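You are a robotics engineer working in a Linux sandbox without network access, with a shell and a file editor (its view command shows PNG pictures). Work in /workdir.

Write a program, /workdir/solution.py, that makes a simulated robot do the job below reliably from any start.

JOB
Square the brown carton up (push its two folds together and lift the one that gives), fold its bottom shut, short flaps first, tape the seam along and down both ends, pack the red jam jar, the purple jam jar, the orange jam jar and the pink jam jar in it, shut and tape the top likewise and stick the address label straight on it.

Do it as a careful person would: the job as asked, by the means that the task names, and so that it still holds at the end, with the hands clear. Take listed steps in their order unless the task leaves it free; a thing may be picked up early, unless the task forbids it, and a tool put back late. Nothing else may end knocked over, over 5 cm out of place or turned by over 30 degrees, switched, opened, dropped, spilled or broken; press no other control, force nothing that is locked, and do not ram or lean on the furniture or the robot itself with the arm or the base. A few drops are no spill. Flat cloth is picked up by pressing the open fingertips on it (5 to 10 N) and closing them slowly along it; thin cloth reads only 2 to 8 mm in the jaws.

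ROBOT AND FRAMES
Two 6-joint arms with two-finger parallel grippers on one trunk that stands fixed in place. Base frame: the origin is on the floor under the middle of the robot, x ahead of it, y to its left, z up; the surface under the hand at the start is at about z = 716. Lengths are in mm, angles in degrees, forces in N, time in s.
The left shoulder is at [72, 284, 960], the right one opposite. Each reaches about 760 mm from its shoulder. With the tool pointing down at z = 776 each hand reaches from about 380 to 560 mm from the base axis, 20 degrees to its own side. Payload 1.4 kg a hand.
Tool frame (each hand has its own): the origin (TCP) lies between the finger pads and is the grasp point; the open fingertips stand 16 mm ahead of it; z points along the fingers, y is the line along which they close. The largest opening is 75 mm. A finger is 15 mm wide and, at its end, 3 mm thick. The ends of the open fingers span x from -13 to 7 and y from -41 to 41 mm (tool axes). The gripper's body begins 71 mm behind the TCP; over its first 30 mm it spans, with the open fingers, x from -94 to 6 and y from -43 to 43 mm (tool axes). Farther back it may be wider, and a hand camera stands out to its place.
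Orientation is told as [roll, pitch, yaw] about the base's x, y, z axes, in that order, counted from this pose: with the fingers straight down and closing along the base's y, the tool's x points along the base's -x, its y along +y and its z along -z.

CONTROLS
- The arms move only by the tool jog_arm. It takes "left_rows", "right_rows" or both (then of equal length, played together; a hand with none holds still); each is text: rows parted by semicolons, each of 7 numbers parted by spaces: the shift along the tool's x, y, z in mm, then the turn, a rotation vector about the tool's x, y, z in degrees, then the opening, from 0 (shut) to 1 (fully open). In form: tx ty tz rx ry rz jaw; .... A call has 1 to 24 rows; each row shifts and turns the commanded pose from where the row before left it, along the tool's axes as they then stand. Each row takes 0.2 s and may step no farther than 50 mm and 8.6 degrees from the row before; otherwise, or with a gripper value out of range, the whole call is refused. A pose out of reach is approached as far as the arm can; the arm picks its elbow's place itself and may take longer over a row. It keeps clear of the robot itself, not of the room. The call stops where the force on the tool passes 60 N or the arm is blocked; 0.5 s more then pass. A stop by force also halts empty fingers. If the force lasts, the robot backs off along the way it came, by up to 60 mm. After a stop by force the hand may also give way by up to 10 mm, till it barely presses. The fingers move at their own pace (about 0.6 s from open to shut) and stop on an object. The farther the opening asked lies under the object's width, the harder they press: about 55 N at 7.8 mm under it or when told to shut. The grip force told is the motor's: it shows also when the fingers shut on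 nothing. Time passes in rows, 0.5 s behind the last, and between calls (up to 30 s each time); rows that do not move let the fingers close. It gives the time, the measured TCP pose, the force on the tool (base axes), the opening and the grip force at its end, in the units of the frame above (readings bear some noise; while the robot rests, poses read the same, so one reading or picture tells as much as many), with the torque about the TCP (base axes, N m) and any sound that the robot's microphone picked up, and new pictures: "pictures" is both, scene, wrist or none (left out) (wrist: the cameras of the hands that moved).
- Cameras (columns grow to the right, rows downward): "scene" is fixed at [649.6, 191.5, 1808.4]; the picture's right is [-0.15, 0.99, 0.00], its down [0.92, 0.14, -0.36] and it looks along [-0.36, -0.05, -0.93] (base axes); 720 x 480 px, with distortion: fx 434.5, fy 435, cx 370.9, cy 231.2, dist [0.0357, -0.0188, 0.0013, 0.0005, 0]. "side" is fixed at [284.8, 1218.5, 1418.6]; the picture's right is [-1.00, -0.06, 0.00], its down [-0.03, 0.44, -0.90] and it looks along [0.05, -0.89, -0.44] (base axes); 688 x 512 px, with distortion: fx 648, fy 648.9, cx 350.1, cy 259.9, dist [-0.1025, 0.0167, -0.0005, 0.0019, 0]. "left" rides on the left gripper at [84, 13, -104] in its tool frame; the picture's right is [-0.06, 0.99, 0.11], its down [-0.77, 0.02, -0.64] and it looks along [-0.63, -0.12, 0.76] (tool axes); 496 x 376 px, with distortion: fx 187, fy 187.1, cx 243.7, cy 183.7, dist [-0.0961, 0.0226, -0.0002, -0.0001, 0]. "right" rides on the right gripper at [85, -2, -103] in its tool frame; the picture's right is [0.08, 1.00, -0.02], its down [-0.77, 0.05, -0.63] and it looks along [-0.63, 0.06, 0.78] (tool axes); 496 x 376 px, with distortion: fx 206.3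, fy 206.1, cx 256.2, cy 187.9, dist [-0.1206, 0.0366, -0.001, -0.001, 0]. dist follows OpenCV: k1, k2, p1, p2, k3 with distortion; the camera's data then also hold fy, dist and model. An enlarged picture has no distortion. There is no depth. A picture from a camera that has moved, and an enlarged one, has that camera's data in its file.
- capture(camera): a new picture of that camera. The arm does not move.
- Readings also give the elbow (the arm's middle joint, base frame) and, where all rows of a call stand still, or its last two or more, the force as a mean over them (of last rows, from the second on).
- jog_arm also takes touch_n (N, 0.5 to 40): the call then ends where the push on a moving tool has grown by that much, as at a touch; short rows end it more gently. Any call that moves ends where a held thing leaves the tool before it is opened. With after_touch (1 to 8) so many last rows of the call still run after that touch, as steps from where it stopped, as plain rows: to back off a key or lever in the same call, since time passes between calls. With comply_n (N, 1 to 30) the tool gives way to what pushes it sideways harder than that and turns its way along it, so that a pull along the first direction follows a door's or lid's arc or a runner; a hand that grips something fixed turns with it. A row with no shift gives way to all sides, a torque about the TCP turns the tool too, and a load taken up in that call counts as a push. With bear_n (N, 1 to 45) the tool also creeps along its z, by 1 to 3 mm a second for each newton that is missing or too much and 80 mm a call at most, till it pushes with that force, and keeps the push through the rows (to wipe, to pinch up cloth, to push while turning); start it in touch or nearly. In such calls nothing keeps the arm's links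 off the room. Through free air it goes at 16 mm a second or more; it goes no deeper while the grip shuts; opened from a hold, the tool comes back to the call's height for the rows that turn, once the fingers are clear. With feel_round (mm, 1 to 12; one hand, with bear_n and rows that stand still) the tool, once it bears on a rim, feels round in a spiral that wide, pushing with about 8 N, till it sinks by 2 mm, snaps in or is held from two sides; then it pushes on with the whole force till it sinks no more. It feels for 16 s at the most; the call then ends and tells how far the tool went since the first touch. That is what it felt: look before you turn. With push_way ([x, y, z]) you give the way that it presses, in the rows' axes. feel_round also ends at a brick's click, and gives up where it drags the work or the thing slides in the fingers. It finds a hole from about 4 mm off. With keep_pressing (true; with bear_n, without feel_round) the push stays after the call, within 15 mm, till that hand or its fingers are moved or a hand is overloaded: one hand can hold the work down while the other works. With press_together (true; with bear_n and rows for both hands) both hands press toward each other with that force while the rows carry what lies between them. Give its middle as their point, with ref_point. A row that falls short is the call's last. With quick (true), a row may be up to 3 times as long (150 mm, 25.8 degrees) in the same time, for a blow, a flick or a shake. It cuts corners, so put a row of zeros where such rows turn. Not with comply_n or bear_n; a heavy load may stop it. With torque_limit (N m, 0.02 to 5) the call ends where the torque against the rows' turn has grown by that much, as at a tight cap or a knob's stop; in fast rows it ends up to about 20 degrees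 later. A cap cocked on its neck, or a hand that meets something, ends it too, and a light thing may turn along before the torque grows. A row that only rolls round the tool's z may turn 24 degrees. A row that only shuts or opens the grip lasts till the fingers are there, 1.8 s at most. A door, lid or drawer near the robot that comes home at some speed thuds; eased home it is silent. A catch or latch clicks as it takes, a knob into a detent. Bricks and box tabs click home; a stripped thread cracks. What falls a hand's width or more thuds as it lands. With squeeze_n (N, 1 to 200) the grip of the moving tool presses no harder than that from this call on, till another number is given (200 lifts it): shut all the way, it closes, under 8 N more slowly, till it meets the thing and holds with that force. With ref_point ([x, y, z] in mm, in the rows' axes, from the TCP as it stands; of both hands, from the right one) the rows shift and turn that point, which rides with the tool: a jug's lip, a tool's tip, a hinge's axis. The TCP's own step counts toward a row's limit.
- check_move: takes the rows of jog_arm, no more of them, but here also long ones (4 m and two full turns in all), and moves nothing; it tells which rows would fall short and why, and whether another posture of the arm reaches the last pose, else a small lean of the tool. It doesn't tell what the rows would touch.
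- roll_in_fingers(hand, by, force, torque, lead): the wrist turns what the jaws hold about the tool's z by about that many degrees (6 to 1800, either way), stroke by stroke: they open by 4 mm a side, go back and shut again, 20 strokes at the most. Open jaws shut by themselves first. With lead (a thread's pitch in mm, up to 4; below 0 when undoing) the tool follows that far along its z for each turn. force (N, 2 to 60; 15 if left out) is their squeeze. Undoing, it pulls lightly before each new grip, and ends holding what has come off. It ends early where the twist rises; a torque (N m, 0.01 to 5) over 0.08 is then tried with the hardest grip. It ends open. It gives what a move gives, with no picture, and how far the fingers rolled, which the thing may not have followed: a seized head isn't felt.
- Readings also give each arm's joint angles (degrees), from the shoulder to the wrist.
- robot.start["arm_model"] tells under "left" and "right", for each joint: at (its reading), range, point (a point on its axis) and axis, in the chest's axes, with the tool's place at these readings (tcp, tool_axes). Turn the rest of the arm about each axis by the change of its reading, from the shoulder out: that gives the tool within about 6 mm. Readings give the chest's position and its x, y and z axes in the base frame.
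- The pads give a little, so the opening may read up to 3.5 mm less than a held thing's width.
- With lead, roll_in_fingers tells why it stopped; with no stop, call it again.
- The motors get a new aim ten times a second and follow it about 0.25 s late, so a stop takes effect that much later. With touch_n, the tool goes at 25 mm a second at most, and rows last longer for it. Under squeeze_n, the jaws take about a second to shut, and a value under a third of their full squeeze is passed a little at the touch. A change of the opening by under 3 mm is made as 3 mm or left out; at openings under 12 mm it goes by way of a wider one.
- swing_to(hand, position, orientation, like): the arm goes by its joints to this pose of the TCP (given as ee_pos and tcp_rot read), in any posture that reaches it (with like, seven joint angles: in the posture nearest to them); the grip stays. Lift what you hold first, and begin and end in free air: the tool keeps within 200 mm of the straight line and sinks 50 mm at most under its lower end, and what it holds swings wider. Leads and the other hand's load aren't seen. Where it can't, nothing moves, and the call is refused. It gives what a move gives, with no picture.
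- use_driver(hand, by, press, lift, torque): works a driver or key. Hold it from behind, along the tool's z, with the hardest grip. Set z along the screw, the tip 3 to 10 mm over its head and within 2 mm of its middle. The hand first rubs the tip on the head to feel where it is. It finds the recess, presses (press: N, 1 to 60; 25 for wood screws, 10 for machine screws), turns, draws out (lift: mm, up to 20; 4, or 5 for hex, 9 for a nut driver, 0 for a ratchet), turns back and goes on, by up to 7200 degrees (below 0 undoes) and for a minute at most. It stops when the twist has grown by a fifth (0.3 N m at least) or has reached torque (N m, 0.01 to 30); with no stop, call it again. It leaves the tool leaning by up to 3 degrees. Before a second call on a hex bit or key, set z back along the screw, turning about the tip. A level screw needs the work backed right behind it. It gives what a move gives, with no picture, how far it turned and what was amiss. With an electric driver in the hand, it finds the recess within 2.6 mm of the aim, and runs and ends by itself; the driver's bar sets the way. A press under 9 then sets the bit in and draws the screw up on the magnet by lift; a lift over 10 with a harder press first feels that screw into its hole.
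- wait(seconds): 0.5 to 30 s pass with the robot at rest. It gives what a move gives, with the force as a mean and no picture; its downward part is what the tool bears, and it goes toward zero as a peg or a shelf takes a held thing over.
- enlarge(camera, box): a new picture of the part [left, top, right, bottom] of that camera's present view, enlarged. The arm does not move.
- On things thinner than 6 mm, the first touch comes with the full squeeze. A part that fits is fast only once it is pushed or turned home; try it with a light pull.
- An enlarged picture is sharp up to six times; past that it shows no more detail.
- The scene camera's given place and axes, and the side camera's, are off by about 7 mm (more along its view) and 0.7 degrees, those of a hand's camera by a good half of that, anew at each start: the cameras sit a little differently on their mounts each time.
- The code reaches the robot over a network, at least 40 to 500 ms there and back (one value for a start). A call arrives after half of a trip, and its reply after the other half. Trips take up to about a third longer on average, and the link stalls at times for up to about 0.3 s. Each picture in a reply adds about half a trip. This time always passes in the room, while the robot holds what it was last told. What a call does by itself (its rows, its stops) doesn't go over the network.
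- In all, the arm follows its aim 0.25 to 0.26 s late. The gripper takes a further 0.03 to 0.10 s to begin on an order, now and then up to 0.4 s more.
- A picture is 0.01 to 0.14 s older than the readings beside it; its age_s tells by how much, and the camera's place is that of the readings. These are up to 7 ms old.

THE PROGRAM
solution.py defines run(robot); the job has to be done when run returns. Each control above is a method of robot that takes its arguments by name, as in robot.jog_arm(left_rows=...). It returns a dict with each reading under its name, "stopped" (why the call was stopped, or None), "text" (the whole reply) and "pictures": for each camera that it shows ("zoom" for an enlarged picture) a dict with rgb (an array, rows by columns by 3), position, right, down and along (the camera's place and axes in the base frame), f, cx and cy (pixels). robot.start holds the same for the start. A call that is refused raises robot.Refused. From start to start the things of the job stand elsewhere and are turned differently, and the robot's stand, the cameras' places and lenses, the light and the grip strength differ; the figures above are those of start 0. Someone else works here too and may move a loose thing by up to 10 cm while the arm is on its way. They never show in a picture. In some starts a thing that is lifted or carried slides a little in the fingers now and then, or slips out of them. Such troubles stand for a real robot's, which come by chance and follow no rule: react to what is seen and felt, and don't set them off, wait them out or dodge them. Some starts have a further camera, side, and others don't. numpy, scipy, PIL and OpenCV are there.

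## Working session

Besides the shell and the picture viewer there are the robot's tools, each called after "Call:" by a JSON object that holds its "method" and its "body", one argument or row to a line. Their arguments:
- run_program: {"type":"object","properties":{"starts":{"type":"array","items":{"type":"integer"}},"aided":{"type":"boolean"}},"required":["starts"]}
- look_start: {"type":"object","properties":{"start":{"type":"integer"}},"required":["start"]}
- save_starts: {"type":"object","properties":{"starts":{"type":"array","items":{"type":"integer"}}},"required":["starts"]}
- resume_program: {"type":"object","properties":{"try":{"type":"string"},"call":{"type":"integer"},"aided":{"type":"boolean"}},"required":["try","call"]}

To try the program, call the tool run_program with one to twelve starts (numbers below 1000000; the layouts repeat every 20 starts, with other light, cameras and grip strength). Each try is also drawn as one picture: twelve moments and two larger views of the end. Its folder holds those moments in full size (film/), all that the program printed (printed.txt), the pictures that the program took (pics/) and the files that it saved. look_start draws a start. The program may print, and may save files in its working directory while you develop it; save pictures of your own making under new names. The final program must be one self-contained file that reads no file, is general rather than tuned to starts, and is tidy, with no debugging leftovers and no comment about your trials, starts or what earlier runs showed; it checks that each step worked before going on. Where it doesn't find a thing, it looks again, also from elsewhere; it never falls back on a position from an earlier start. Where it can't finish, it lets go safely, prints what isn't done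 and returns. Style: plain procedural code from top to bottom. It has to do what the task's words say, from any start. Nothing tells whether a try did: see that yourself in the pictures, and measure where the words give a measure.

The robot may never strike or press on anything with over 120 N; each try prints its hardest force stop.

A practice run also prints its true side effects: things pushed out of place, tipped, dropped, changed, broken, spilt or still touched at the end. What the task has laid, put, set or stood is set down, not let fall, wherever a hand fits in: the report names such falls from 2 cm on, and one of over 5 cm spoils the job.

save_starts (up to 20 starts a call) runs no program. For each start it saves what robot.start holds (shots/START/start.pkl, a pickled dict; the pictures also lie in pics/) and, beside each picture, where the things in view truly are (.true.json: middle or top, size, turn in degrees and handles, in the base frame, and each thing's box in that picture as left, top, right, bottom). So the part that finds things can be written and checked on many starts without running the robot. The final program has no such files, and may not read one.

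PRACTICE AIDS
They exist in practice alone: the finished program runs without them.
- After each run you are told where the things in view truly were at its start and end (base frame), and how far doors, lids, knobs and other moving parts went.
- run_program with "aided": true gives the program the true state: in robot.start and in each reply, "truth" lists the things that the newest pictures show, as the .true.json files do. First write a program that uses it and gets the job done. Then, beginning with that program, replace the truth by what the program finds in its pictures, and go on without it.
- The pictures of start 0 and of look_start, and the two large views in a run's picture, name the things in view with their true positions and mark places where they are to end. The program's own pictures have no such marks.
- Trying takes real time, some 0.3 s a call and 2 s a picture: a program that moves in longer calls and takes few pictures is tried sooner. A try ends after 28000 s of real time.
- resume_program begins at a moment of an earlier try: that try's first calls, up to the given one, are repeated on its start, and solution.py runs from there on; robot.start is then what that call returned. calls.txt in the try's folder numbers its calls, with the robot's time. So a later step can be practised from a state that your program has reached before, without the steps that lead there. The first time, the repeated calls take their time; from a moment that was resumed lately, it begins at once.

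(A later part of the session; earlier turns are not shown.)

```bash
cd /workdir && cat dev/devlib2.py | head -220
```

```text
import pickle, os, json, time, zlib
from PIL import Image
DEV = {"n": 0, "t0": time.time(), "draw": False, "keep": True, "k": 0, "truth": []}
np.set_printoptions(precision=1, suppress=True, linewidth=200)


def log(*a):
    with open("log.txt", "a") as fh:
        print("[%d]" % DEV["n"], *a, file=fh)


class Counting:
    def __init__(self, robot):
        self._r = robot
        self.start = robot.start
        self.Refused = robot.Refused

    def __getattr__(self, name):
        f = getattr(self._r, name)

        def g(**k):
            if name == "jog_arm" and "sent" in S: save_state()
            r = f(**k)
            DEV["n"] += 1
            if "truth" in r:
                DEV["truth"] = r["truth"]
            for line in r["text"].split("\n"):
                if name in ("jog_arm", "wait") and not line.startswith(("left_", "right_", "clock", "chest", "left joints", "right joints", "stops so")):
                    log("   >>", line[:200])
            return r
        return g


def save_state():
    os.makedirs("state", exist_ok=True)
    s = dict(S)
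    s["reading"] = {k: v for k, v in S["reading"].items() if k not in ("pictures", "truth")}
    if "scene" in s:
        s["scene"] = {k: v for k, v in s["scene"].items() if k != "hues"}
        s["scene"]["rgb"] = s["scene"]["rgb"][:, :, :0]
    pickle.dump(s, open("state/%d.pkl" % DEV["n"], "wb"))


def after_call(reply):
    with open("moves.pkl", "ab") as fh:
        pickle.dump((DEV["n"], reply["clock"], {h: (S["sent"][h], motor_angles(h), S["aim"][h], DEV["tracks"].get(h)) for h in HANDS}, DEV["truth"]), fh)
    save_state()


def begin(robot, resume=None):
    robot = Counting(robot)
    if resume:
        n = max(k for k in (int(f[:-4]) for f in os.listdir("/workdir/runs/%s/state" % resume[0])) if k <= resume[1])
        S.update(pickle.load(open("/workdir/runs/%s/state/%d.pkl" % (resume[0], n), "rb")))
        DEV["n"] = resume[1]; S.setdefault("unsure", set()); S.setdefault("taken", {})
    DEV["truth"] = robot.start.get("truth", [])
    return robot


def keep_view(view):
    view["n"], view["truth"] = DEV["n"], DEV["truth"]
    if DEV["keep"]:
        os.makedirs("views", exist_ok=True)
        v = dict(view, rgb=cv2.imencode(".jpg", view["rgb"], [cv2.IMWRITE_JPEG_QUALITY, 97, cv2.IMWRITE_JPEG_SAMPLING_FACTOR, cv2.IMWRITE_JPEG_SAMPLING_FACTOR_444])[1], truth=DEV["truth"])
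        pickle.dump(v, open("views/%03d_%s.pkl" % (DEV["n"], view["camera"]), "wb"))


def load_view(path):
    v = pickle.load(open(path, "rb"))
    v["rgb"] = cv2.imdecode(v["rgb"], 1)
    return develop(v)


def draw_fit(views, slabs, marks):
    if not DEV["draw"]:
        return
    os.makedirs("my", exist_ok=True)
    for view, (which, local, normal, pixels) in zip(views, marks):
        im = view["rgb"].copy()
        for m, A, h in zip(*slabs):
            ring = np.vstack([np.linspace(a, b, 8) for a, b in (((1, 1, 0), (1, -1, 0)), ((1, -1, 0), (-1, -1, 0)), ((-1, -1, 0), (-1, 1, 0)), ((-1, 1, 0), (1, 1, 0)))])
            uv = project(view, m + (ring * h) @ A.T)
            if np.isfinite(uv).all():
                cv2.polylines(im, [(uv * 8).astype(np.int32)], False, (255, 255, 255), 1, cv2.LINE_AA, 3)
        for p, e in zip(pixels, misfit(view, slabs, (which, local, normal, pixels))):
            if np.isfinite(p).all():
                cv2.circle(im, tuple(int(round(x)) for x in p), 2, (0, 255, 0) if abs(e) < 2.5 else (255, 0, 255), -1)
        Image.fromarray(im).save("my/%03d_%s.jpg" % (view["n"], view["camera"]), quality=85)


def check_tracks(tracks):
    DEV["tracks"] = {h: t[:, :6].astype(np.float32) for h, t in tracks.items()}
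    B = {h: balls(h, tracks[h][:, 6:12], tracks[h][-1, 12]) if h in tracks else balls(h, S["aim"][h][:6], S["aim"][h][6]) for h in HANDS}
    for h, t in tracks.items():
        if DEV.get("lean" + h, 0) > DEV.get("tell lean", 7): log("   ~lean", h[0], DEV["lean" + h])
        DEV["lean" + h] = 0
        m = margin(t[1:, :6])
        if m.min() <= 0:
            log("   !! LIMIT", h, m.argmin(), "/", len(t), t[1 + m.argmin(), 6:12])
        g = box_gap(B[h], *beam(h))
        if g.min() < 1:
            log("   !! BEAM", h, g.argmin(), "/", len(t), round(g.min()))
    g = balls_gap(B["left"], B["right"])
    if g.min() < -8:
        log("   !! HANDS", g.argmin(), "/", len(g), round(g.min()))
    g = arms_gap([(h, tracks[h][:, 6:12], tracks[h][-1, 12]) if h in tracks else (h, S["aim"][h][:6], S["aim"][h][6]) for h in HANDS])
    if g.min() < 10:
        log("   !! ARMS", g.argmin(), "/", len(g), round(g.min()))


def truth(name):
    for t in DEV["truth"]:
        if t["name"] == name:
            return t


def fm(v, d=0):
    return "(" + ",".join("%.*f" % (d, x + 0.0) for x in v) + ")"


PARTS = ['brown carton'] + ['brown carton %s wall' % w for w in ('right', 'back', 'left')] + ['brown carton %s %s flap' % (w, e) for e in ('bottom', 'top') for w in ('front', 'right', 'back', 'left')]


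def true_carton(T=None, guess=None):
    """Carton numbers from the truth (missing flaps keep the guess)."""
    T = {t["name"]: t for t in (DEV["truth"] if T is None else T)}
    x = np.array(S["carton"] if guess is None else guess, float)
    for i, n in enumerate(PARTS):
        if n in T and "now" in T[n]:
            if i > 3: x[3 + i] = T[n]["now"]
            else: x[SKEW] = 180 - T[n]["now"] if i == 2 else T[n]["now"]
    k = [i for i, n in enumerate(PARTS) if n in T]
    if len(k) < 4: return x * np.nan
    x[:6] = least_squares(lambda y: (carton_slabs(np.r_[y, x[6:]])[0][k] - [T[PARTS[i]]["centre"] for i in k]).ravel().tolist() + [y[5] * .05], x[:6]).x
    return x


def best_true(numbers):
    """The truth, told in the same labels as the given numbers."""
    T = {}
    for t in DEV.get("truths", []): T.update({k["name"]: k for k in t})
    k = [i for i, n in enumerate(PARTS) if n in T]
    if len(k) < 4: return None
    P = np.array([T[PARTS[i]]["centre"] for i in k], float)
    ang = np.array([T[n].get("now", 0.0) if n in T else np.nan for n in PARTS], float)
    sk = np.nanmean([ang[1], 180 - ang[2], ang[3]]) if np.isfinite(ang[1:4]).any() else numbers[SKEW]
    best = None
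    for walls, swap, skew in (((0, 1, 2, 3), 0, sk), ((2, 3, 0, 1), 0, sk), ((0, 3, 2, 1), 1, 180 - sk), ((2, 1, 0, 3), 1, 180 - sk)):
        src = list(walls) + [4 + 4 * swap + w for w in walls] + [8 - 4 * swap + w for w in walls]
        x = np.r_[numbers[:6], skew, np.nan_to_num(ang[src[4:]])]
        mine = [src.index(i) for i in k]
        r = least_squares(lambda y: np.r_[(carton_slabs(np.r_[y, x[6:]])[0][mine] - P).ravel(), (y[5] - numbers[5]) * (30 if abs(numbers[4]) > 60 else .05)], x[:6])
        c = norm(carton_slabs(x)[0][mine] - P).mean() + 3 * np.sqrt(r.cost / len(k))
        if best is None or c < best[0]: best = c, np.r_[r.x, skew, ang[src[4:]]]
    return best[1]


def brief(x):
    return fm(x[:3]) + " y%.0f t%.0f r%.0f sk%.0f " % tuple(x[3:7]) + fm(x[7:11]) + fm(x[11:])


def tell_carton(views, numbers, doubt, cover, shares):
    DEV["truths"] = [v["truth"] for v in views]
    t = best_true(numbers)
    with open("fits.pkl", "ab") as fh:
        pickle.dump(([(v["n"], v["camera"]) for v in views], S["carton"].copy(), doubt, numbers, t), fh)
    log("see", len(views), brief(numbers), fm(shares, 2), "sd%.1f" % np.sqrt(cover[0, 0] + cover[1, 1]), "" if t is None else "ERR " + brief(numbers - t))


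def hands():
    return " ".join("%s%s F%s g%.0f" % (h[0].upper(), fm(fingertip(h) - UP * S["table"]), fm(felt(h)), opening(h)) for h in HANDS)


def peek(robot, tag, cams=("scene",)):
    if not DEV.get("peek", True) or "truth" not in robot.start:
        return log("@", tag, hands())
    DEV["truths"] = [look(robot, c, *((carton_slabs(S["carton"])[0].mean(axis=0), 300) if c == "scene" else ()))["truth"] for c in cams]
    t = best_true(S["carton"])
    log("@", tag, "" if t is None else brief(t), hands())


def leaned(hand, n):
    DEV["lean" + hand] = max(DEV.get("lean" + hand, 0), n)


def peek_gun(robot, tag, frame=None):
    o = []
    if DEV.get("peek", True) and "truth" in robot.start:
        DEV["truths"] = [look(robot, "left" if frame is None else "scene")["truth"]]
        t = truth("red tape gun")
        if t: o = ["gun", fm(t["centre"]), "y%.0f t%.0f" % (t["yaw"], t["tilt"])]
        c = best_true(S["carton"]) if t and frame is not None else None
        if c is not None:
            C, m = about(2, c[YAW]), carton_slabs(np.nan_to_num(c))[0][:4].mean(axis=0)
            o = ["gun", fm((t["centre"] - m) @ C - 3 * Y), "y%.0f t%.0f" % (wrap(t["yaw"] - c[YAW], 180), t["tilt"]), "carton", fm((m - frame[0]) @ frame[1]), "y%.0f" % (c[YAW] - S["carton"][YAW])]
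        if t and len(S["load"]["left"][0]):
            p, R = pose("left"); o += ["in hand", fm(S["in hand"][1].T @ (R.T @ (t["centre"] - p) - S["in hand"][0]))]
    if frame is not None:
        at = S["in hand"][0] + S["in hand"][1] @ (ROLLER + vec(0, -2.5, 2))
        o += ["roller", fm((fingertip("left", at) - frame[0]) @ frame[1]), "F", fm(felt("left", at) @ frame[1]), "R", fm((fingertip("right") - frame[0]) @ frame[1])]
    log("@", tag, *o, "g%.1f" % opening("left"), S["heard"][-4:])


def tell_lid(view, value, lid):
    T = [(norm(vec(*t["centre"][:2]) - lid[:2]), k, t) for k, t in enumerate(t for t in view["truth"] if t["name"] == "jam jar")]
    e = min(T, key=lambda x: x[0]) if T else None
    log("lid " if view["camera"] == "scene" else "LID", "%.2f" % value, fm(lid, 1), *(("#%d" % e[1], "ERR", fm(vec(*lid[:3]) - (*e[2]["centre"][:2], e[2]["foot_top_z"][1]))) if e else ()))


def peek_jars(robot, tag, frame=None):
    o = []
    if DEV.get("peek", True) and "truth" in robot.start:
        look(robot, "right")
        p, R = pose("right")
        for k, t in enumerate(t for t in DEV["truth"] if t["name"] == "jam jar"):
            if norm(t["centre"] - p) < 50: o += ["in hand #%d" % k, fm((t["centre"] - p) @ R)]
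            if frame and norm(t["centre"] - frame[0]) < 110: o += [fm((t["centre"] - frame[0]) @ frame[1]) + "t%.0f z%.0f" % (t["tilt"], t["foot_top_z"][0] - S["table"])]
    log("@", tag, *o, "g%.1f" % opening("right"), "F", fm(felt("right")))
```

```bash
cd /workdir && ls runs/089_start45/ runs/089_start45/views | tail -80 | tr '\n' ' '; cat dev/v.py; cat dev/tr.py; python3 dev/tr.py 089/45 620 628
```

```text
469_left.pkl 470_right.pkl 472_scene.pkl 473_left.pkl 474_right.pkl 479_scene.pkl 481_scene.pkl 483_scene.pkl 487_scene.pkl 489_scene.pkl 491_scene.pkl 493_scene.pkl 494_scene.pkl 496_scene.pkl 497_scene.pkl 498_right.pkl 505_scene.pkl 510_scene.pkl 513_scene.pkl 516_scene.pkl 518_scene.pkl 520_scene.pkl 523_scene.pkl 527_scene.pkl 528_left.pkl 529_scene.pkl 531_scene.pkl 534_scene.pkl 535_scene.pkl 538_scene.pkl 541_scene.pkl 542_scene.pkl 548_left.pkl 555_scene.pkl 570_scene.pkl 571_left.pkl 572_right.pkl 574_scene.pkl 575_left.pkl 576_right.pkl 578_scene.pkl 579_left.pkl 580_right.pkl 585_scene.pkl 588_scene.pkl 592_scene.pkl 593_left.pkl 594_scene.pkl 596_scene.pkl 599_scene.pkl 600_scene.pkl 603_scene.pkl 606_scene.pkl 607_scene.pkl 613_left.pkl 618_scene.pkl 623_scene.pkl 636_scene.pkl 637_left.pkl 638_right.pkl 640_scene.pkl 641_left.pkl 642_right.pkl 644_scene.pkl 645_left.pkl 646_right.pkl 651_scene.pkl 654_scene.pkl 658_scene.pkl 659_left.pkl 660_scene.pkl 662_scene.pkl 665_scene.pkl 666_scene.pkl 669_scene.pkl 672_scene.pkl 673_scene.pkl 679_left.pkl 684_scene.pkl 689_scene.pkl # usage: v.py cols width run:call[,call...] ...   (montage of kept views -> out/a.png)
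import sys,glob,pickle,cv2
from PIL import Image,ImageDraw
cols,w=int(sys.argv[1]),int(sys.argv[2]); ims=[]
for a in sys.argv[3:]:
    r,cs=a.split(':'); r=r.replace('/','_start')
    for c in cs.split(','):
        for f in glob.glob('/workdir/runs/%s/views/%03d_*'%(r,int(c))):
            i=Image.fromarray(cv2.imdecode(pickle.load(open(f,'rb'))['rgb'],1)); i=i.resize((w,int(i.height*w/i.width)),Image.LANCZOS)
            ImageDraw.Draw(i).text((3,3),r+' '+c,fill=(255,255,0)); ims.append(i)
rows=[ims[k:k+cols] for k in range(0,len(ims),cols)]; hs=[max(i.height for i in r) for r in rows]
M=Image.new('RGB',(w*cols,sum(hs)))
for j,r in enumerate(rows):
    for k,i in enumerate(r): M.paste(i,(k*w,sum(hs[:j])))
M.save('/workdir/out/a.png')
# usage: tr.py run/start from to : hands per call in the carton's frame of the first call
exec(open('/workdir/dev/off.py').read())
r=sys.argv[1]; state(r,int(sys.argv[2])); o,A=carton_frame(); last=None
for n in range(int(sys.argv[2]),int(sys.argv[3])+1):
    if state(r,n)!=n: continue
    s=[]
    for h in HANDS:
        p,R=forward(h,S['aim'][h][:6]); s+=[h[0],fm((fingertip(h)-o)@A),'aim',fm((p+R@FINGERTIP-o)@A),'F',fm(felt(h)@A)]
    if s!=last: print(n,*s)
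    last=s
620 l (-23,-21,251) aim (-7,-6,197) F (2,0,-6) r (26,11,51) aim (-16,-13,-31) F (0,0,-15)
621 l (-18,-21,251) aim (8,-5,198) F (4,2,-6) r (26,11,51) aim (-16,-13,-31) F (0,0,-15)
622 l (1,-20,250) aim (21,-6,199) F (3,0,-6) r (26,11,51) aim (-16,-13,-31) F (0,0,-15)
624 l (3,-21,251) aim (21,-6,199) F (3,2,-6) r (31,-2,68) aim (30,-21,68) F (-2,-4,3)
625 l (-16,-28,252) aim (21,-6,199) F (6,12,-4) r (4,-21,51) aim (-33,-67,-14) F (-2,-6,-7)
626 l (36,-39,247) aim (163,-17,197) F (26,12,-8) r (5,-21,51) aim (-33,-67,-14) F (-3,-6,-7)
627 l (52,-37,246) aim (163,-17,197) F (22,11,-8) r (8,-17,55) aim (5,-21,51) F (1,1,0)
628 l (68,-37,280) aim (163,-17,197) F (19,6,-14) r (1,-42,99) aim (5,-34,180) F (-5,-3,21)
```

```bash
cd /workdir && python3 dev/v.py 3 520 089/45:555,618,623 089/38:555 089/50:600 >/dev/null; grep -n "half\|HANDS" runs/089_start{38,42,50,45}/log.txt runs/087_start32/log.txt | cut -c1-210; grep -n "spot" runs/089_start*/log.txt
```

```text
runs/089_start38/log.txt:121:[201]    !! HANDS 5 / 29 -9
runs/089_start38/log.txt:143:[248] @ half gun (-46,0,212) y3 t90 carton (-2,2,-2) y-2 in hand (3,3,7) roller (-30,1,62) F (1,0,-6) R (28,6,52) g21.8 ['rip', 'rip', 'rip']
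runs/089_start38/log.txt:144:[248]    !! HANDS 12 / 36 -10
runs/089_start38/log.txt:274:[486]    !! HANDS 4 / 28 -10
runs/089_start38/log.txt:286:[519]    !! HANDS 11 / 12 -8
runs/089_start38/log.txt:288:[520]    !! HANDS 0 / 8 -8
runs/089_start38/log.txt:299:[529] @ half gun (-42,-0,211) y2 t90 carton (-5,1,-2) y-0 in hand (4,2,7) roller (-30,-2,62) F (1,1,-5) R (25,5,54) g21.8 ['rip', 'rip', 'rip']
runs/089_start42/log.txt:125:[211]    !! HANDS 5 / 29 -9
runs/089_start42/log.txt:145:[252]    !! HANDS 4 / 29 -12
runs/089_start42/log.txt:171:[292] @ half gun (-39,5,212) y16 t94 carton (-5,-2,-4) y-0 in hand (5,3,6) roller (-28,-1,62) F (2,2,-6) R (21,5,50) g21.8 ['rip', 'rip', 'rip']
runs/089_start42/log.txt:172:[292]    !! HANDS 14 / 39 -13
runs/089_start42/log.txt:330:[543]    !! HANDS 4 / 28 -10
runs/089_start42/log.txt:351:[586] @ half gun (-40,4,212) y8 t92 carton (-6,-2,-3) y-0 in hand (3,3,7) roller (-28,-2,62) F (1,0,-6) R (19,10,50) g22.0 ['rip', 'rip', 'rip']
runs/089_start50/log.txt:113:[191]    !! HANDS 4 / 28 -11
runs/089_start50/log.txt:137:[242] @ half gun (-45,-4,211) y1 t91 carton (-4,7,-3) y0 in hand (4,3,6) roller (-30,1,62) F (1,-1,-7) R (22,7,49) g21.9 ['rip', 'rip']
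runs/089_start50/log.txt:268:[477]    !! HANDS 4 / 28 -11
runs/089_start50/log.txt:302:[546] @ half gun (-38,1,212) y0 t90 carton (-8,-1,-8) y-0 in hand (9,3,4) roller (-27,1,62) F (0,-5,-11) R (20,7,46) g21.9 ['rip', 'rip', 'rip']
runs/089_start50/log.txt:303:[546]    !! HANDS 9 / 40 -11
runs/089_start45/log.txt:116:[197]    !! HANDS 4 / 28 -11
runs/089_start45/log.txt:136:[236] @ half gun (-38,-2,213) y-0 t90 carton (-10,-1,-0) y0 in hand (0,2,2) roller (-31,-1,62) F (1,1,-6) R (18,9,50) g21.9 ['rip', 'rip']
runs/089_start45/log.txt:137:[236]    !! HANDS 13 / 38 -10
runs/089_start45/log.txt:164:[278] @ half gun (-36,0,212) y11 t93 carton (-9,-1,-5) y1 in hand (5,2,2) roller (-27,-2,62) F (1,1,-6) R (-4,-44,47) g21.9 ['rip', 'rip', 'rip']
runs/089_start45/log.txt:294:[510]    !! HANDS 4 / 28 -10
runs/089_start45/log.txt:316:[560] TROUBLE the hand is held back shut_and_tape:2158 tape_seam:1853 tape_near_half:1820 home_in:1166
runs/089_start45/log.txt:337:[620]    !! HANDS 3 / 4 -15
runs/089_start45/log.txt:339:[621]    !! HANDS 3 / 4 -26
runs/089_start45/log.txt:342:[623] @ half gun (-31,0,211) y-1 t91 carton (-9,-0,-2) y0 in hand (5,3,2) roller (-26,1,62) F (2,2,-6) R (16,11,48) g21.9 ['rip', 'rip', 'rip', 'rip']
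runs/089_start45/log.txt:343:[623]    !! HANDS 8 / 37 -35
runs/089_start45/log.txt:347:[626] TROUBLE the hand is held back shut_and_tape:2158 tape_seam:1858 tape_far_half:1830 home_in:1166
runs/089_start45/log.txt:348:[629]    !! HANDS 7 / 9 -18
runs/089_start45/log.txt:350:[630]    !! HANDS 0 / 31 -14
runs/089_start45/log.txt:371:[686]    !! HANDS 4 / 5 -16
runs/089_start45/log.txt:373:[687]    !! HANDS 3 / 4 -29
runs/089_start45/log.txt:376:[689] @ half gun (-32,-1,212) y5 t93 carton (-8,-0,-2) y-0 in hand (4,4,-1) roller (-29,3,62) F (3,1,-7) R (12,7,47) g21.9 ['rip', 'rip', 'rip', 'rip']
runs/089_start45/log.txt:377:[689]    !! HANDS 8 / 37 -35
runs/089_start45/log.txt:381:[692] TROUBLE the hand is held back shut_and_tape:2158 tape_seam:1858 tape_far_half:1830 home_in:1166
runs/089_start45/log.txt:382:[695]    !! HANDS 7 / 9 -17
runs/089_start45/log.txt:384:[696]    !! HANDS 0 / 30 -14
runs/087_start32/log.txt:118:[193]    !! HANDS 6 / 29 -8
runs/087_start32/log.txt:141:[238] @ half gun (-37,-5,211) y10 t94 carton (-9,8,-9) y4 in hand (11,4,6) roller (-23,-4,62) F (1,-0,-7) R (19,6,45) g21.9 ['rip', 'rip']
runs/087_start32/log.txt:142:[238]    !! HANDS 11 / 35 -12
runs/087_start32/log.txt:289:[528] @ half gun (-33,-0,213) y2 t91 carton (-10,2,-3) y-0 in hand (2,4,7) roller (-22,-2,62) F (0,-0,-6) R (17,13,51) g21.9 ['rip', 'rip', 'rip']
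runs/087_start32/log.txt:290:[528]    !! HANDS 6 / 36 -13
runs/089_start38/log.txt:65:[61] spot (420,-40,32) 30
runs/089_start42/log.txt:65:[61] spot (450,20,36) 26
runs/089_start43/log.txt:65:[61] spot (400,-30,36) 29
runs/089_start45/log.txt:65:[61] spot (420,10,32) 30
runs/089_start50/log.txt:65:[61] spot (410,70,36) 28
runs/089_start51/log.txt:65:[61] spot (390,-50,40) 22
runs/089_start53/log.txt:65:[61] spot (400,30,40) 30
runs/089_start54/log.txt:65:[60] spot (450,-20,32) 30
```

View /workdir/out/a.png

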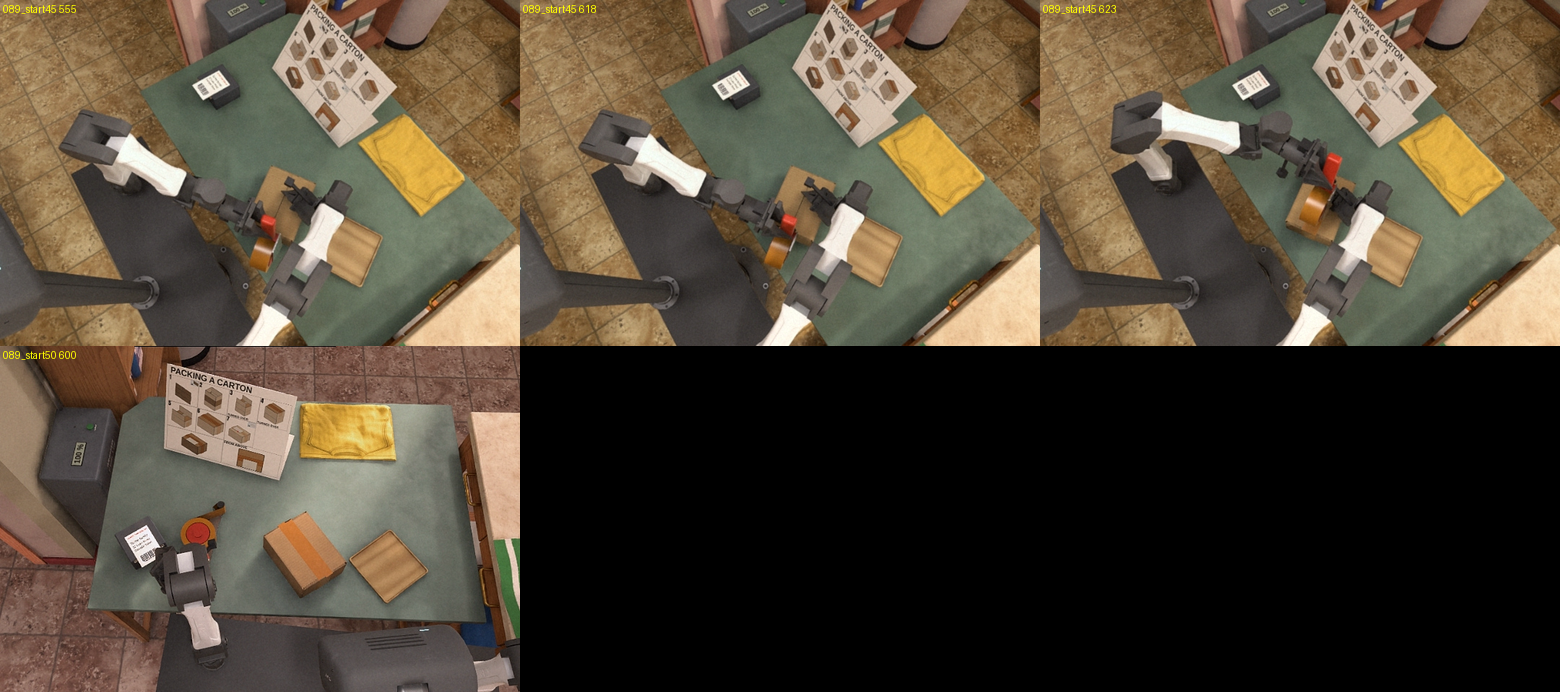

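```bash
cd /workdir && dev/t 089 51 1 22 25; sed -n 220,280p dev/devlib2.py
```

```text
[139] see 3 (351,12,853) y28 sk87 (-34,2,-1,-1) (0.69,0.69) ERR (-1,0,1) y1 sk-1 (_,-1,_,1)(0,1,-1,0)
[143] @ both (355,13,852) y27 sk89 (_,1,_,-1)(-34,0,0,-1) L(479,-4,218) F(1,-1,0) g3 R(303,-107,216) F(0,0,-1) g3
[145] @ trued (341,10,853) y38 sk89 (_,1,_,-1)(-34,0,0,0) L(467,19,217) F(1,-1,-1) g3 R(314,-119,216) F(0,0,-1) g3
[146]    ~lean r 15
[151] see 3 (339,11,853) y39 sk89 (-33,0,0,0) (0.94) ERR (-1,0,1) y0 sk0 (1,_,_,1)(1,0,0,0)
[155] see 3 (340,10,853) y39 sk88 (-35,1,1,-1) (0.77,0.77) ERR (0,-1,1) y0 sk-1 (_,-1,_,1)(-1,1,1,-1)
[160]   fold 24 F5.0 lag -5 (-34,0,0,26) at (-1,1,-1) ytrs (0,0,0,0) r(-75,-12,107) l(99,10,101) F(4,0,-1) F(-4,-1,-5)
[162]   fold 58 F4.5 lag -3 (-34,0,0,59) at (-1,0,-1) ytrs (0,0,0,0) r(-49,-12,83) l(100,10,101) F(2,0,-4) F(-2,-1,-5)
[164]   fold 92 F3.9 lag -3 (-34,0,0,94) at (-1,1,-1) ytrs (0,0,0,0) r(-39,-12,45) l(103,11,101) F(1,0,-4) F(0,0,-5)
[168] @ near (346,14,852) y39 sk90 (_,_,1,-1)(-34,0,0,87) L(443,6,232) F(0,0,1) g75 R(340,-104,173) F(-1,0,-6) g0
[170]   fold 24 F4.5 lag -18 (-34,6,0,90) at (-35,-1,-1) ytrs (4,0,0,-2) l(101,7,97) r(-37,-7,50) F(-3,0,-1) F(2,1,-4)
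[172]   fold 58 F2.7 lag -4 (-34,2,0,100) at (-58,0,-1) ytrs (5,0,0,-2) l(104,7,75) r(-29,-7,37) F(-1,0,-1) F(0,0,-2)
[174]   fold 90 F2.0 lag 6 (-34,2,0,104) at (-64,-2,-1) ytrs (4,0,0,-2) l(105,6,55) r(-28,-7,32) F(0,-2,-4) F(-1,0,-1)
[175] see 1 (286,-36,853) y43 sk87 (-34,84,0,90) (0.49,0.92) ERR (-1,0,1) y0 sk-1 (_,_,-1,1)(0,82,0,-14)
[175] off -65
[175]    ~lean l 10
[175]    !! HANDS 15 / 18 -9
[176]    >> left hand : row 9 (row 9: the arm would meet the other arm; short by 7.0 mm and 2.0 degrees)
[176]    !! HANDS 6 / 9 -9
[177]    >> left hand : row 1 (row 1: the arm would meet the other arm; short by 16.0 mm and 1.0 degrees)
[177]    !! HANDS 5 / 8 -9
[178]    >> left hand : row 1 (row 1: the arm would meet the other arm; short by 16.0 mm and 6.0 degrees)
[178] TROUBLE row 1 (row 1: the arm would meet the other arm; short by 16.0 mm and 6.0 degrees) shut_and_tape:2157 fold_flaps:1706 fold_short_flaps:1669 work:1141 move:375 play:263
[179]    ~lean l 13
[180]    >> left hand : row 4 (row 4: the arm would meet the other arm; short by 6.0 mm and 0.0 degrees)
[181]    >> left hand : row 1 (row 1: the arm would meet the other arm; short by 17.0 mm and 7.0 degrees)
[182]    >> left hand : row 1 (row 1: the arm would meet the other arm; short by 14.0 mm and 6.0 degrees)
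[190] see 3 (239,-82,853) y43 sk90 (-34,49,0,58) (0.33,0.90) ERR (-1,-1,1) y0 sk0 (0,_,_,1)(0,48,0,-2)
[191]    ~lean l 9
[197] see 3 (339,8,853) y42 sk90 (-30,49,0,58) (0.85) ERR (0,0,1) y0 sk0 (0,_,_,1)(0,48,0,-2)
[202] see 3 (340,6,853) y41 sk90 (-32,50,2,58) (0.62,0.62) ERR (1,-2,1) y0 sk0 (_,_,-1,1)(-2,48,2,-2)
[205] @ near (340,8,852) y41 sk90 (_,_,1,-1)(-30,1,0,94) L(401,-29,214) F(0,0,0) g75 R(341,-112,170) F(-1,0,-4) g0
[207]   fold 90 F4.5 lag -11 (-30,1,0,104) at (-1,2,-1) ytrs (0,0,0,1) l(31,20,37) r(-79,-15,43) F(1,-1,-2) F(-1,0,-4)
[208] see 1 (339,8,853) y41 sk91 (-30,102,1,90) (0.87) ERR (0,0,1) y0 sk-1 (0,_,_,1)(-1,100,1,-14)
[208] off 10
[210] see 1 (339,8,853) y41 sk91 (-30,102,0,90) (0.85) ERR (0,0,1) y0 sk0 (0,_,_,1)(0,101,0,-14)
[210] off 2
[212] @ short (339,8,852) y40 sk91 (0,_,_,-1)(-30,1,0,106) L(372,-35,158) F(1,0,-3) g75 R(307,-140,281) F(-1,0,1) g0
[214] see 2 (340,7,853) y40 sk92 (-31,102,2,90) (0.73,0.73) ERR (1,-1,1) y-1 sk0 (0,_,_,1)(-1,101,2,-16)
[221] @ bent (337,10,852) y40 sk91 (0,_,_,-1)(-30,1,18,106) L(371,-32,157) F(1,0,-4) g75 R(328,-160,241) F(-2,-1,1) g38
[224]    ~lean r 9
[226]   fold 66 F6.0 lag -31 (-23,1,14,105) at (-4,36,-1) ytrs (-2,0,0,0) r(2,-81,51) l(5,-18,35) F(0,4,-1) F(0,-2,-4)
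[226] TROUBLE the flap does not fold shut_and_tape:2157 fold_flaps:1707 trap_short_flaps:1697 fold:1636
[229]    ~lean r 8
[234] see 3 (300,40,853) y37 sk90 (-27,62,7,57) (0.09,0.83) ERR (-2,0,1) y0 sk1 (-1,_,_,1)(0,60,-7,-19)
[241] see 3 (340,10,853) y41 sk89 (-27,62,12,57) (0.82) ERR (-1,1,1) y0 sk0 (-1,_,_,1)(0,60,-1,-17)
[246] see 3 (341,7,853) y40 sk90 (-29,62,11,57) (0.60,0.60) ERR (1,-3,1) y0 sk1 (-1,_,_,1)(-3,60,-2,-17)
[249] @ near (342,10,852) y40 sk89 (_,_,0,-1)(-27,1,13,98) L(397,-33,205) F(0,0,0) g75 R(340,-113,169) F(0,0,-5) g0


def peek_label(robot, tag, frame=None):
    o = []
    if DEV.get("peek", True) and "truth" in robot.start:
        look(robot, "scene", fingertip("left") if frame is None else frame[0], 160)
        if not truth("address label"): look(robot, "left")
        t = truth("address label")
        if t: o = [fm(t["centre"] if frame is None else (t["centre"] - frame[0]) @ frame[1]), "y%.0f t%.0f" % (wrap(t["yaw"] + 90 - (S["label"][2] if frame is None else S["carton"][YAW]), 180), t["tilt"]), t["foot_top_z"]]
    log("@", tag, *o, hands())


def where(e):
    import traceback
    return " ".join("%s:%d" % (f.name, f.lineno) for f in traceback.extract_tb(e.__traceback__)[1:])


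def tell_fold(robot, frame, pair, angle, force, lag):
    o = []
    if DEV.get("peek", True) and "truth" in robot.start:
        DEV["truths"] = [look(robot, "scene", frame[0], 220)["truth"]]
        c = best_true(S["carton"])
        if c is not None:
            C, m = about(2, c[YAW]), carton_slabs(np.nan_to_num(c))[0][:4].mean(axis=0)
            o = [fm(c[TOP]), "at", fm((m - frame[0]) @ frame[1]), "ytrs", fm((c[YAW] - atan(*frame[1][1::-1, 0]), c[4] - 90, c[5], c[6] - 90))] + [one[0][0] + fm((fingertip(one[0], one[5]) - m) @ C) for one in pair]
    log("  fold %d F%.1f lag %.0f" % (angle, force, lag), *o, *["F" + fm(felt(one[0], one[5]) @ frame[1]) for one in pair])
```

```bash
cd /workdir && dev/t 089 43 1 22 3; grep -n "label grasp" runs/08[789]_start*/log.txt | cut -c1-150
```

```text
[526] @ cut gun (169,3,141) y0 t89 carton (5,-1,0) y0 in hand (1,-7,6) roller (116,1,4) F (-5,1,1) R (7,-52,55) g21.9 ['snap', 'rip', 'snap']
[534] @ laid gun (564,404,755) y-76 t0 g59.8 ['snap', 'rip', 'snap']
[539] see 3 (347,26,780) y39 sk91 (90,90,90,90)(90,90,90,90) (0.94,0.92) ERR (-2,0,4) y0 sk-1 (0,_,_,0)(0,0,0,0)
[539] ===== 12 put the tape gun back 2013
[544] gun (563.0,404.8,-76.5) 0.80 0.91
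[549] @ taken gun (558,399,781) y-77 t2 in hand (5,-3,-9) g21.9 ['snap', 'rip', 'snap']
[556] @ laid gun (352,211,755) y-4 t0 g59.8 ['snap', 'rip', 'snap']
[556] ===== 13 stick the label on 2058
[560] see 3 (347,26,780) y39 sk91 (90,90,90,90)(90,90,90,90) (0.93) ERR (-2,0,4) y0 sk0 (0,_,_,0)(0,0,0,0)
[564] label (367.3,367.2,-12.8) 0.90 1.00
[564] label grasp (30,1) take 62: 20 lay (-1,34) 20
[567] label (655.6,153.9,70.7) 0.67 0.48
[570] label (367.3,367.2,-12.8) 0.90 1.00
[575] @ shut (369,368,802) y0 t0 [801.0, 803.0] L(315,366,76) F(11,3,-14) g7 R(120,-634,306) F(0,1,2) g0
[578] @ up (369,368,802) y0 t0 [801.0, 802.0] L(353,358,204) F(0,0,1) g0 R(120,-634,306) F(0,1,2) g0
[580] see 1 (346,27,780) y39 t89 r0 sk91 (90,90,90,90)(90,90,90,90) (0.97) ERR (-4,1,4) y0 t-1 r0 sk-1 (0,0,_,_)(0,0,0,0)
[583] @ over (-232,-307,-31) y-52 t0 [801.0, 802.0] L(375,-9,222) F(0,0,0) g0 R(120,-634,306) F(0,1,2) g0
[585] @ laid (-232,-307,-31) y-52 t0 [801.0, 802.0] L(402,15,115) F(0,0,0) g0 R(120,-634,306) F(0,1,2) g0
[590] @ back (-232,-307,-31) y-52 t0 [801.0, 802.0] L(411,43,191) F(0,2,1) g11 R(355,-42,103) F(0,0,-6) g0
[601] see 1 (345,27,780) y39 t88 r0 sk90 (90,90,90,90)(90,90,90,90) (0.92) 
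[602] @ done (232,329,20) y-52 t0 [801.0, 802.0] L(126,633,305) F(0,0,0) g11 R(119,-637,303) F(0,2,3) g0
[603] label (360.2,359.0,-13.8) 0.88 0.82
[603] TROUBLE the label is not straight on the carton stick_label:2129 check_label:2093
[604]    ~lean l 12
[606]    ~lean r 10
[611] see 3 (348,26,779) y39 sk91 (90,90,90,90)(90,90,90,90) (0.88) ERR (-1,1,3) y0 sk0 (0,_,_,0)(0,0,0,0)
runs/087_start32/log.txt:312:[576] label grasp (50,1) take 38: 20 lay (-1,34) 20
runs/089_start38/log.txt:321:[576] label grasp (-40,-1) take 38: 20 lay (1,34) 20
runs/089_start42/log.txt:376:[641] label grasp (40,1) take 26: 20 lay (-1,34) 20
runs/089_start43/log.txt:324:[564] label grasp (30,1) take 62: 20 lay (-1,34) 20
runs/089_start43/log.txt:343:[615] label grasp (30,1) take 62: 20 lay (-1,34) 20
runs/089_start43/log.txt:362:[666] label grasp (30,1) take 56: 20 lay (-1,34) 20
runs/089_start50/log.txt:327:[598] label grasp (30,1) take 32: 19 lay (-1,42) 20
```

```bash
cd /workdir && dev/l 089 570 43 | head -50 | cut -c1-170; python3 dev/v.py 3 520 089/43:570,575,578,626,629,677 >/dev/null
```

```text
== 43
[570] label (367.3,367.2,-12.8) 0.90 1.00
[572]    lag (-2,1,-3)
[575] @ shut (369,368,802) y0 t0 [801.0, 803.0] L(315,366,76) F(11,3,-14) g7 R(120,-634,306) F(0,1,2) g0
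[578] @ up (369,368,802) y0 t0 [801.0, 802.0] L(353,358,204) F(0,0,1) g0 R(120,-634,306) F(0,1,2) g0
[580] see 1 (346,27,780) y39 t89 r0 sk91 (90,90,90,90)(90,90,90,90) (0.97) sd1.3 ERR (-4,1,4) y0 t-1 r0 sk-1 (0,0,_,_)(0,0,0,0)
[582]    lag (2,-2,1)
[583] @ over (-232,-307,-31) y-52 t0 [801.0, 802.0] L(375,-9,222) F(0,0,0) g0 R(120,-634,306) F(0,1,2) g0
[585] @ laid (-232,-307,-31) y-52 t0 [801.0, 802.0] L(402,15,115) F(0,0,0) g0 R(120,-634,306) F(0,1,2) g0
[590] @ back (-232,-307,-31) y-52 t0 [801.0, 802.0] L(411,43,191) F(0,2,1) g11 R(355,-42,103) F(0,0,-6) g0
[601] see 1 (345,27,780) y39 t88 r0 sk90 (90,90,90,90)(90,90,90,90) (0.92) sd1.2 
[602] @ done (232,329,20) y-52 t0 [801.0, 802.0] L(126,633,305) F(0,0,0) g11 R(119,-637,303) F(0,2,3) g0
[603] label (360.2,359.0,-13.8) 0.88 0.82
[603] TROUBLE the label is not straight on the carton stick_label:2129 check_label:2093
[604]    ~lean l 12
[606]    ~lean r 10
[611] see 3 (348,26,779) y39 sk91 (90,90,90,90)(90,90,90,90) (0.88) sd0.6 ERR (-1,1,3) y0 sk0 (0,_,_,0)(0,0,0,0)
[615] label (367.5,367.2,-12.8) 0.90 1.00
[615] label grasp (30,1) take 62: 20 lay (-1,34) 20
[618] label (655.6,153.9,70.7) 0.67 0.48
[621] label (367.5,367.2,-12.8) 0.90 1.00
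[623]    lag (-2,1,-2)
[626] @ shut (395,367,802) y4 t1 [801.0, 803.0] L(326,366,79) F(3,0,-3) g0 R(120,-632,307) F(0,0,1) g19
[629] @ up (395,367,802) y4 t1 [801.0, 803.0] L(354,359,205) F(0,0,1) g0 R(120,-632,307) F(0,0,1) g19
[631] see 1 (346,27,779) y39 t89 r0 sk91 (90,90,90,90)(90,90,90,90) (0.95) sd1.3 ERR (-3,1,3) y0 t-1 r0 sk-1 (0,0,_,_)(0,0,0,0)
[633]    lag (2,-2,4)
[634] @ over (-251,-290,-31) y-48 t1 [801.0, 803.0] L(375,-9,219) F(0,0,0) g0 R(120,-632,307) F(0,0,1) g19
[636] @ laid (-251,-290,-31) y-48 t1 [801.0, 803.0] L(403,15,115) F(0,0,0) g0 R(120,-632,307) F(0,0,1) g19
[641] @ back (-251,-290,-31) y-48 t1 [801.0, 803.0] L(412,44,190) F(1,1,1) g11 R(356,-43,103) F(0,1,-7) g0
[652] see 1 (346,27,779) y39 t88 r0 sk91 (90,90,90,90)(90,90,90,90) (0.93) sd1.2 
[653] @ done (251,312,20) y-48 t1 [801.0, 803.0] L(127,635,307) F(0,0,-1) g11 R(121,-635,305) F(0,1,3) g0
[654] label (385.8,359.2,-9.4) 0.91 0.80
[654] TROUBLE the label is not straight on the carton stick_label:2129 check_label:2093
[655]    ~lean l 12
[657]    ~lean r 10
[662] see 3 (348,27,779) y39 sk91 (90,90,90,90)(90,90,90,90) (0.90) sd0.6 ERR (-1,1,3) y0 sk0 (0,_,_,0)(0,0,0,0)
[666] label (393.6,367.0,-8.9) 0.91 1.00
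[666] label grasp (30,1) take 56: 20 lay (-1,34) 20
[669] label (655.6,153.9,70.7) 0.67 0.48
[672] label (393.6,367.0,-8.9) 0.91 1.00
[674]    lag (-1,-1,-1)
[677] @ shut (396,367,802) y0 t0 [801.0, 803.0] L(347,364,73) F(-2,-1,5) g19 R(120,-634,304) F(0,1,3) g19
[680] @ up (399,366,802) y2 t0 [801.0, 802.0] L(381,360,203) F(-2,0,2) g0 R(120,-634,304) F(0,1,3) g19
[682] see 1 (346,27,779) y39 t89 r0 sk91 (90,90,90,90)(90,90,90,90) (0.97) sd1.3 ERR (-3,1,3) y0 t-1 r0 sk-1 (0,0,_,_)(0,0,0,0)
[684]    lag (2,-1,0)
[685] @ over (-254,-287,-30) y-46 t0 [801.0, 802.0] L(375,-8,222) F(0,-1,0) g0 R(120,-634,304) F(0,1,3) g19
[687] @ laid (-254,-287,-30) y-46 t0 [801.0, 802.0] L(403,18,113) F(1,-2,0) g0 R(120,-634,304) F(0,1,3) g19
[692] @ back (-254,-287,-30) y-46 t0 [801.0, 802.0] L(411,47,188) F(0,0,1) g11 R(356,-42,103) F(0,1,-6) g0
[703] see 1 (346,27,779) y39 t88 r0 sk91 (90,90,90,90)(90,90,90,90) (0.91) sd1.2 
[704] @ done (254,309,21) y-46 t0 [801.0, 802.0] L(127,635,306) F(0,0,0) g11 R(119,-635,307) F(0,1,1) g0
```

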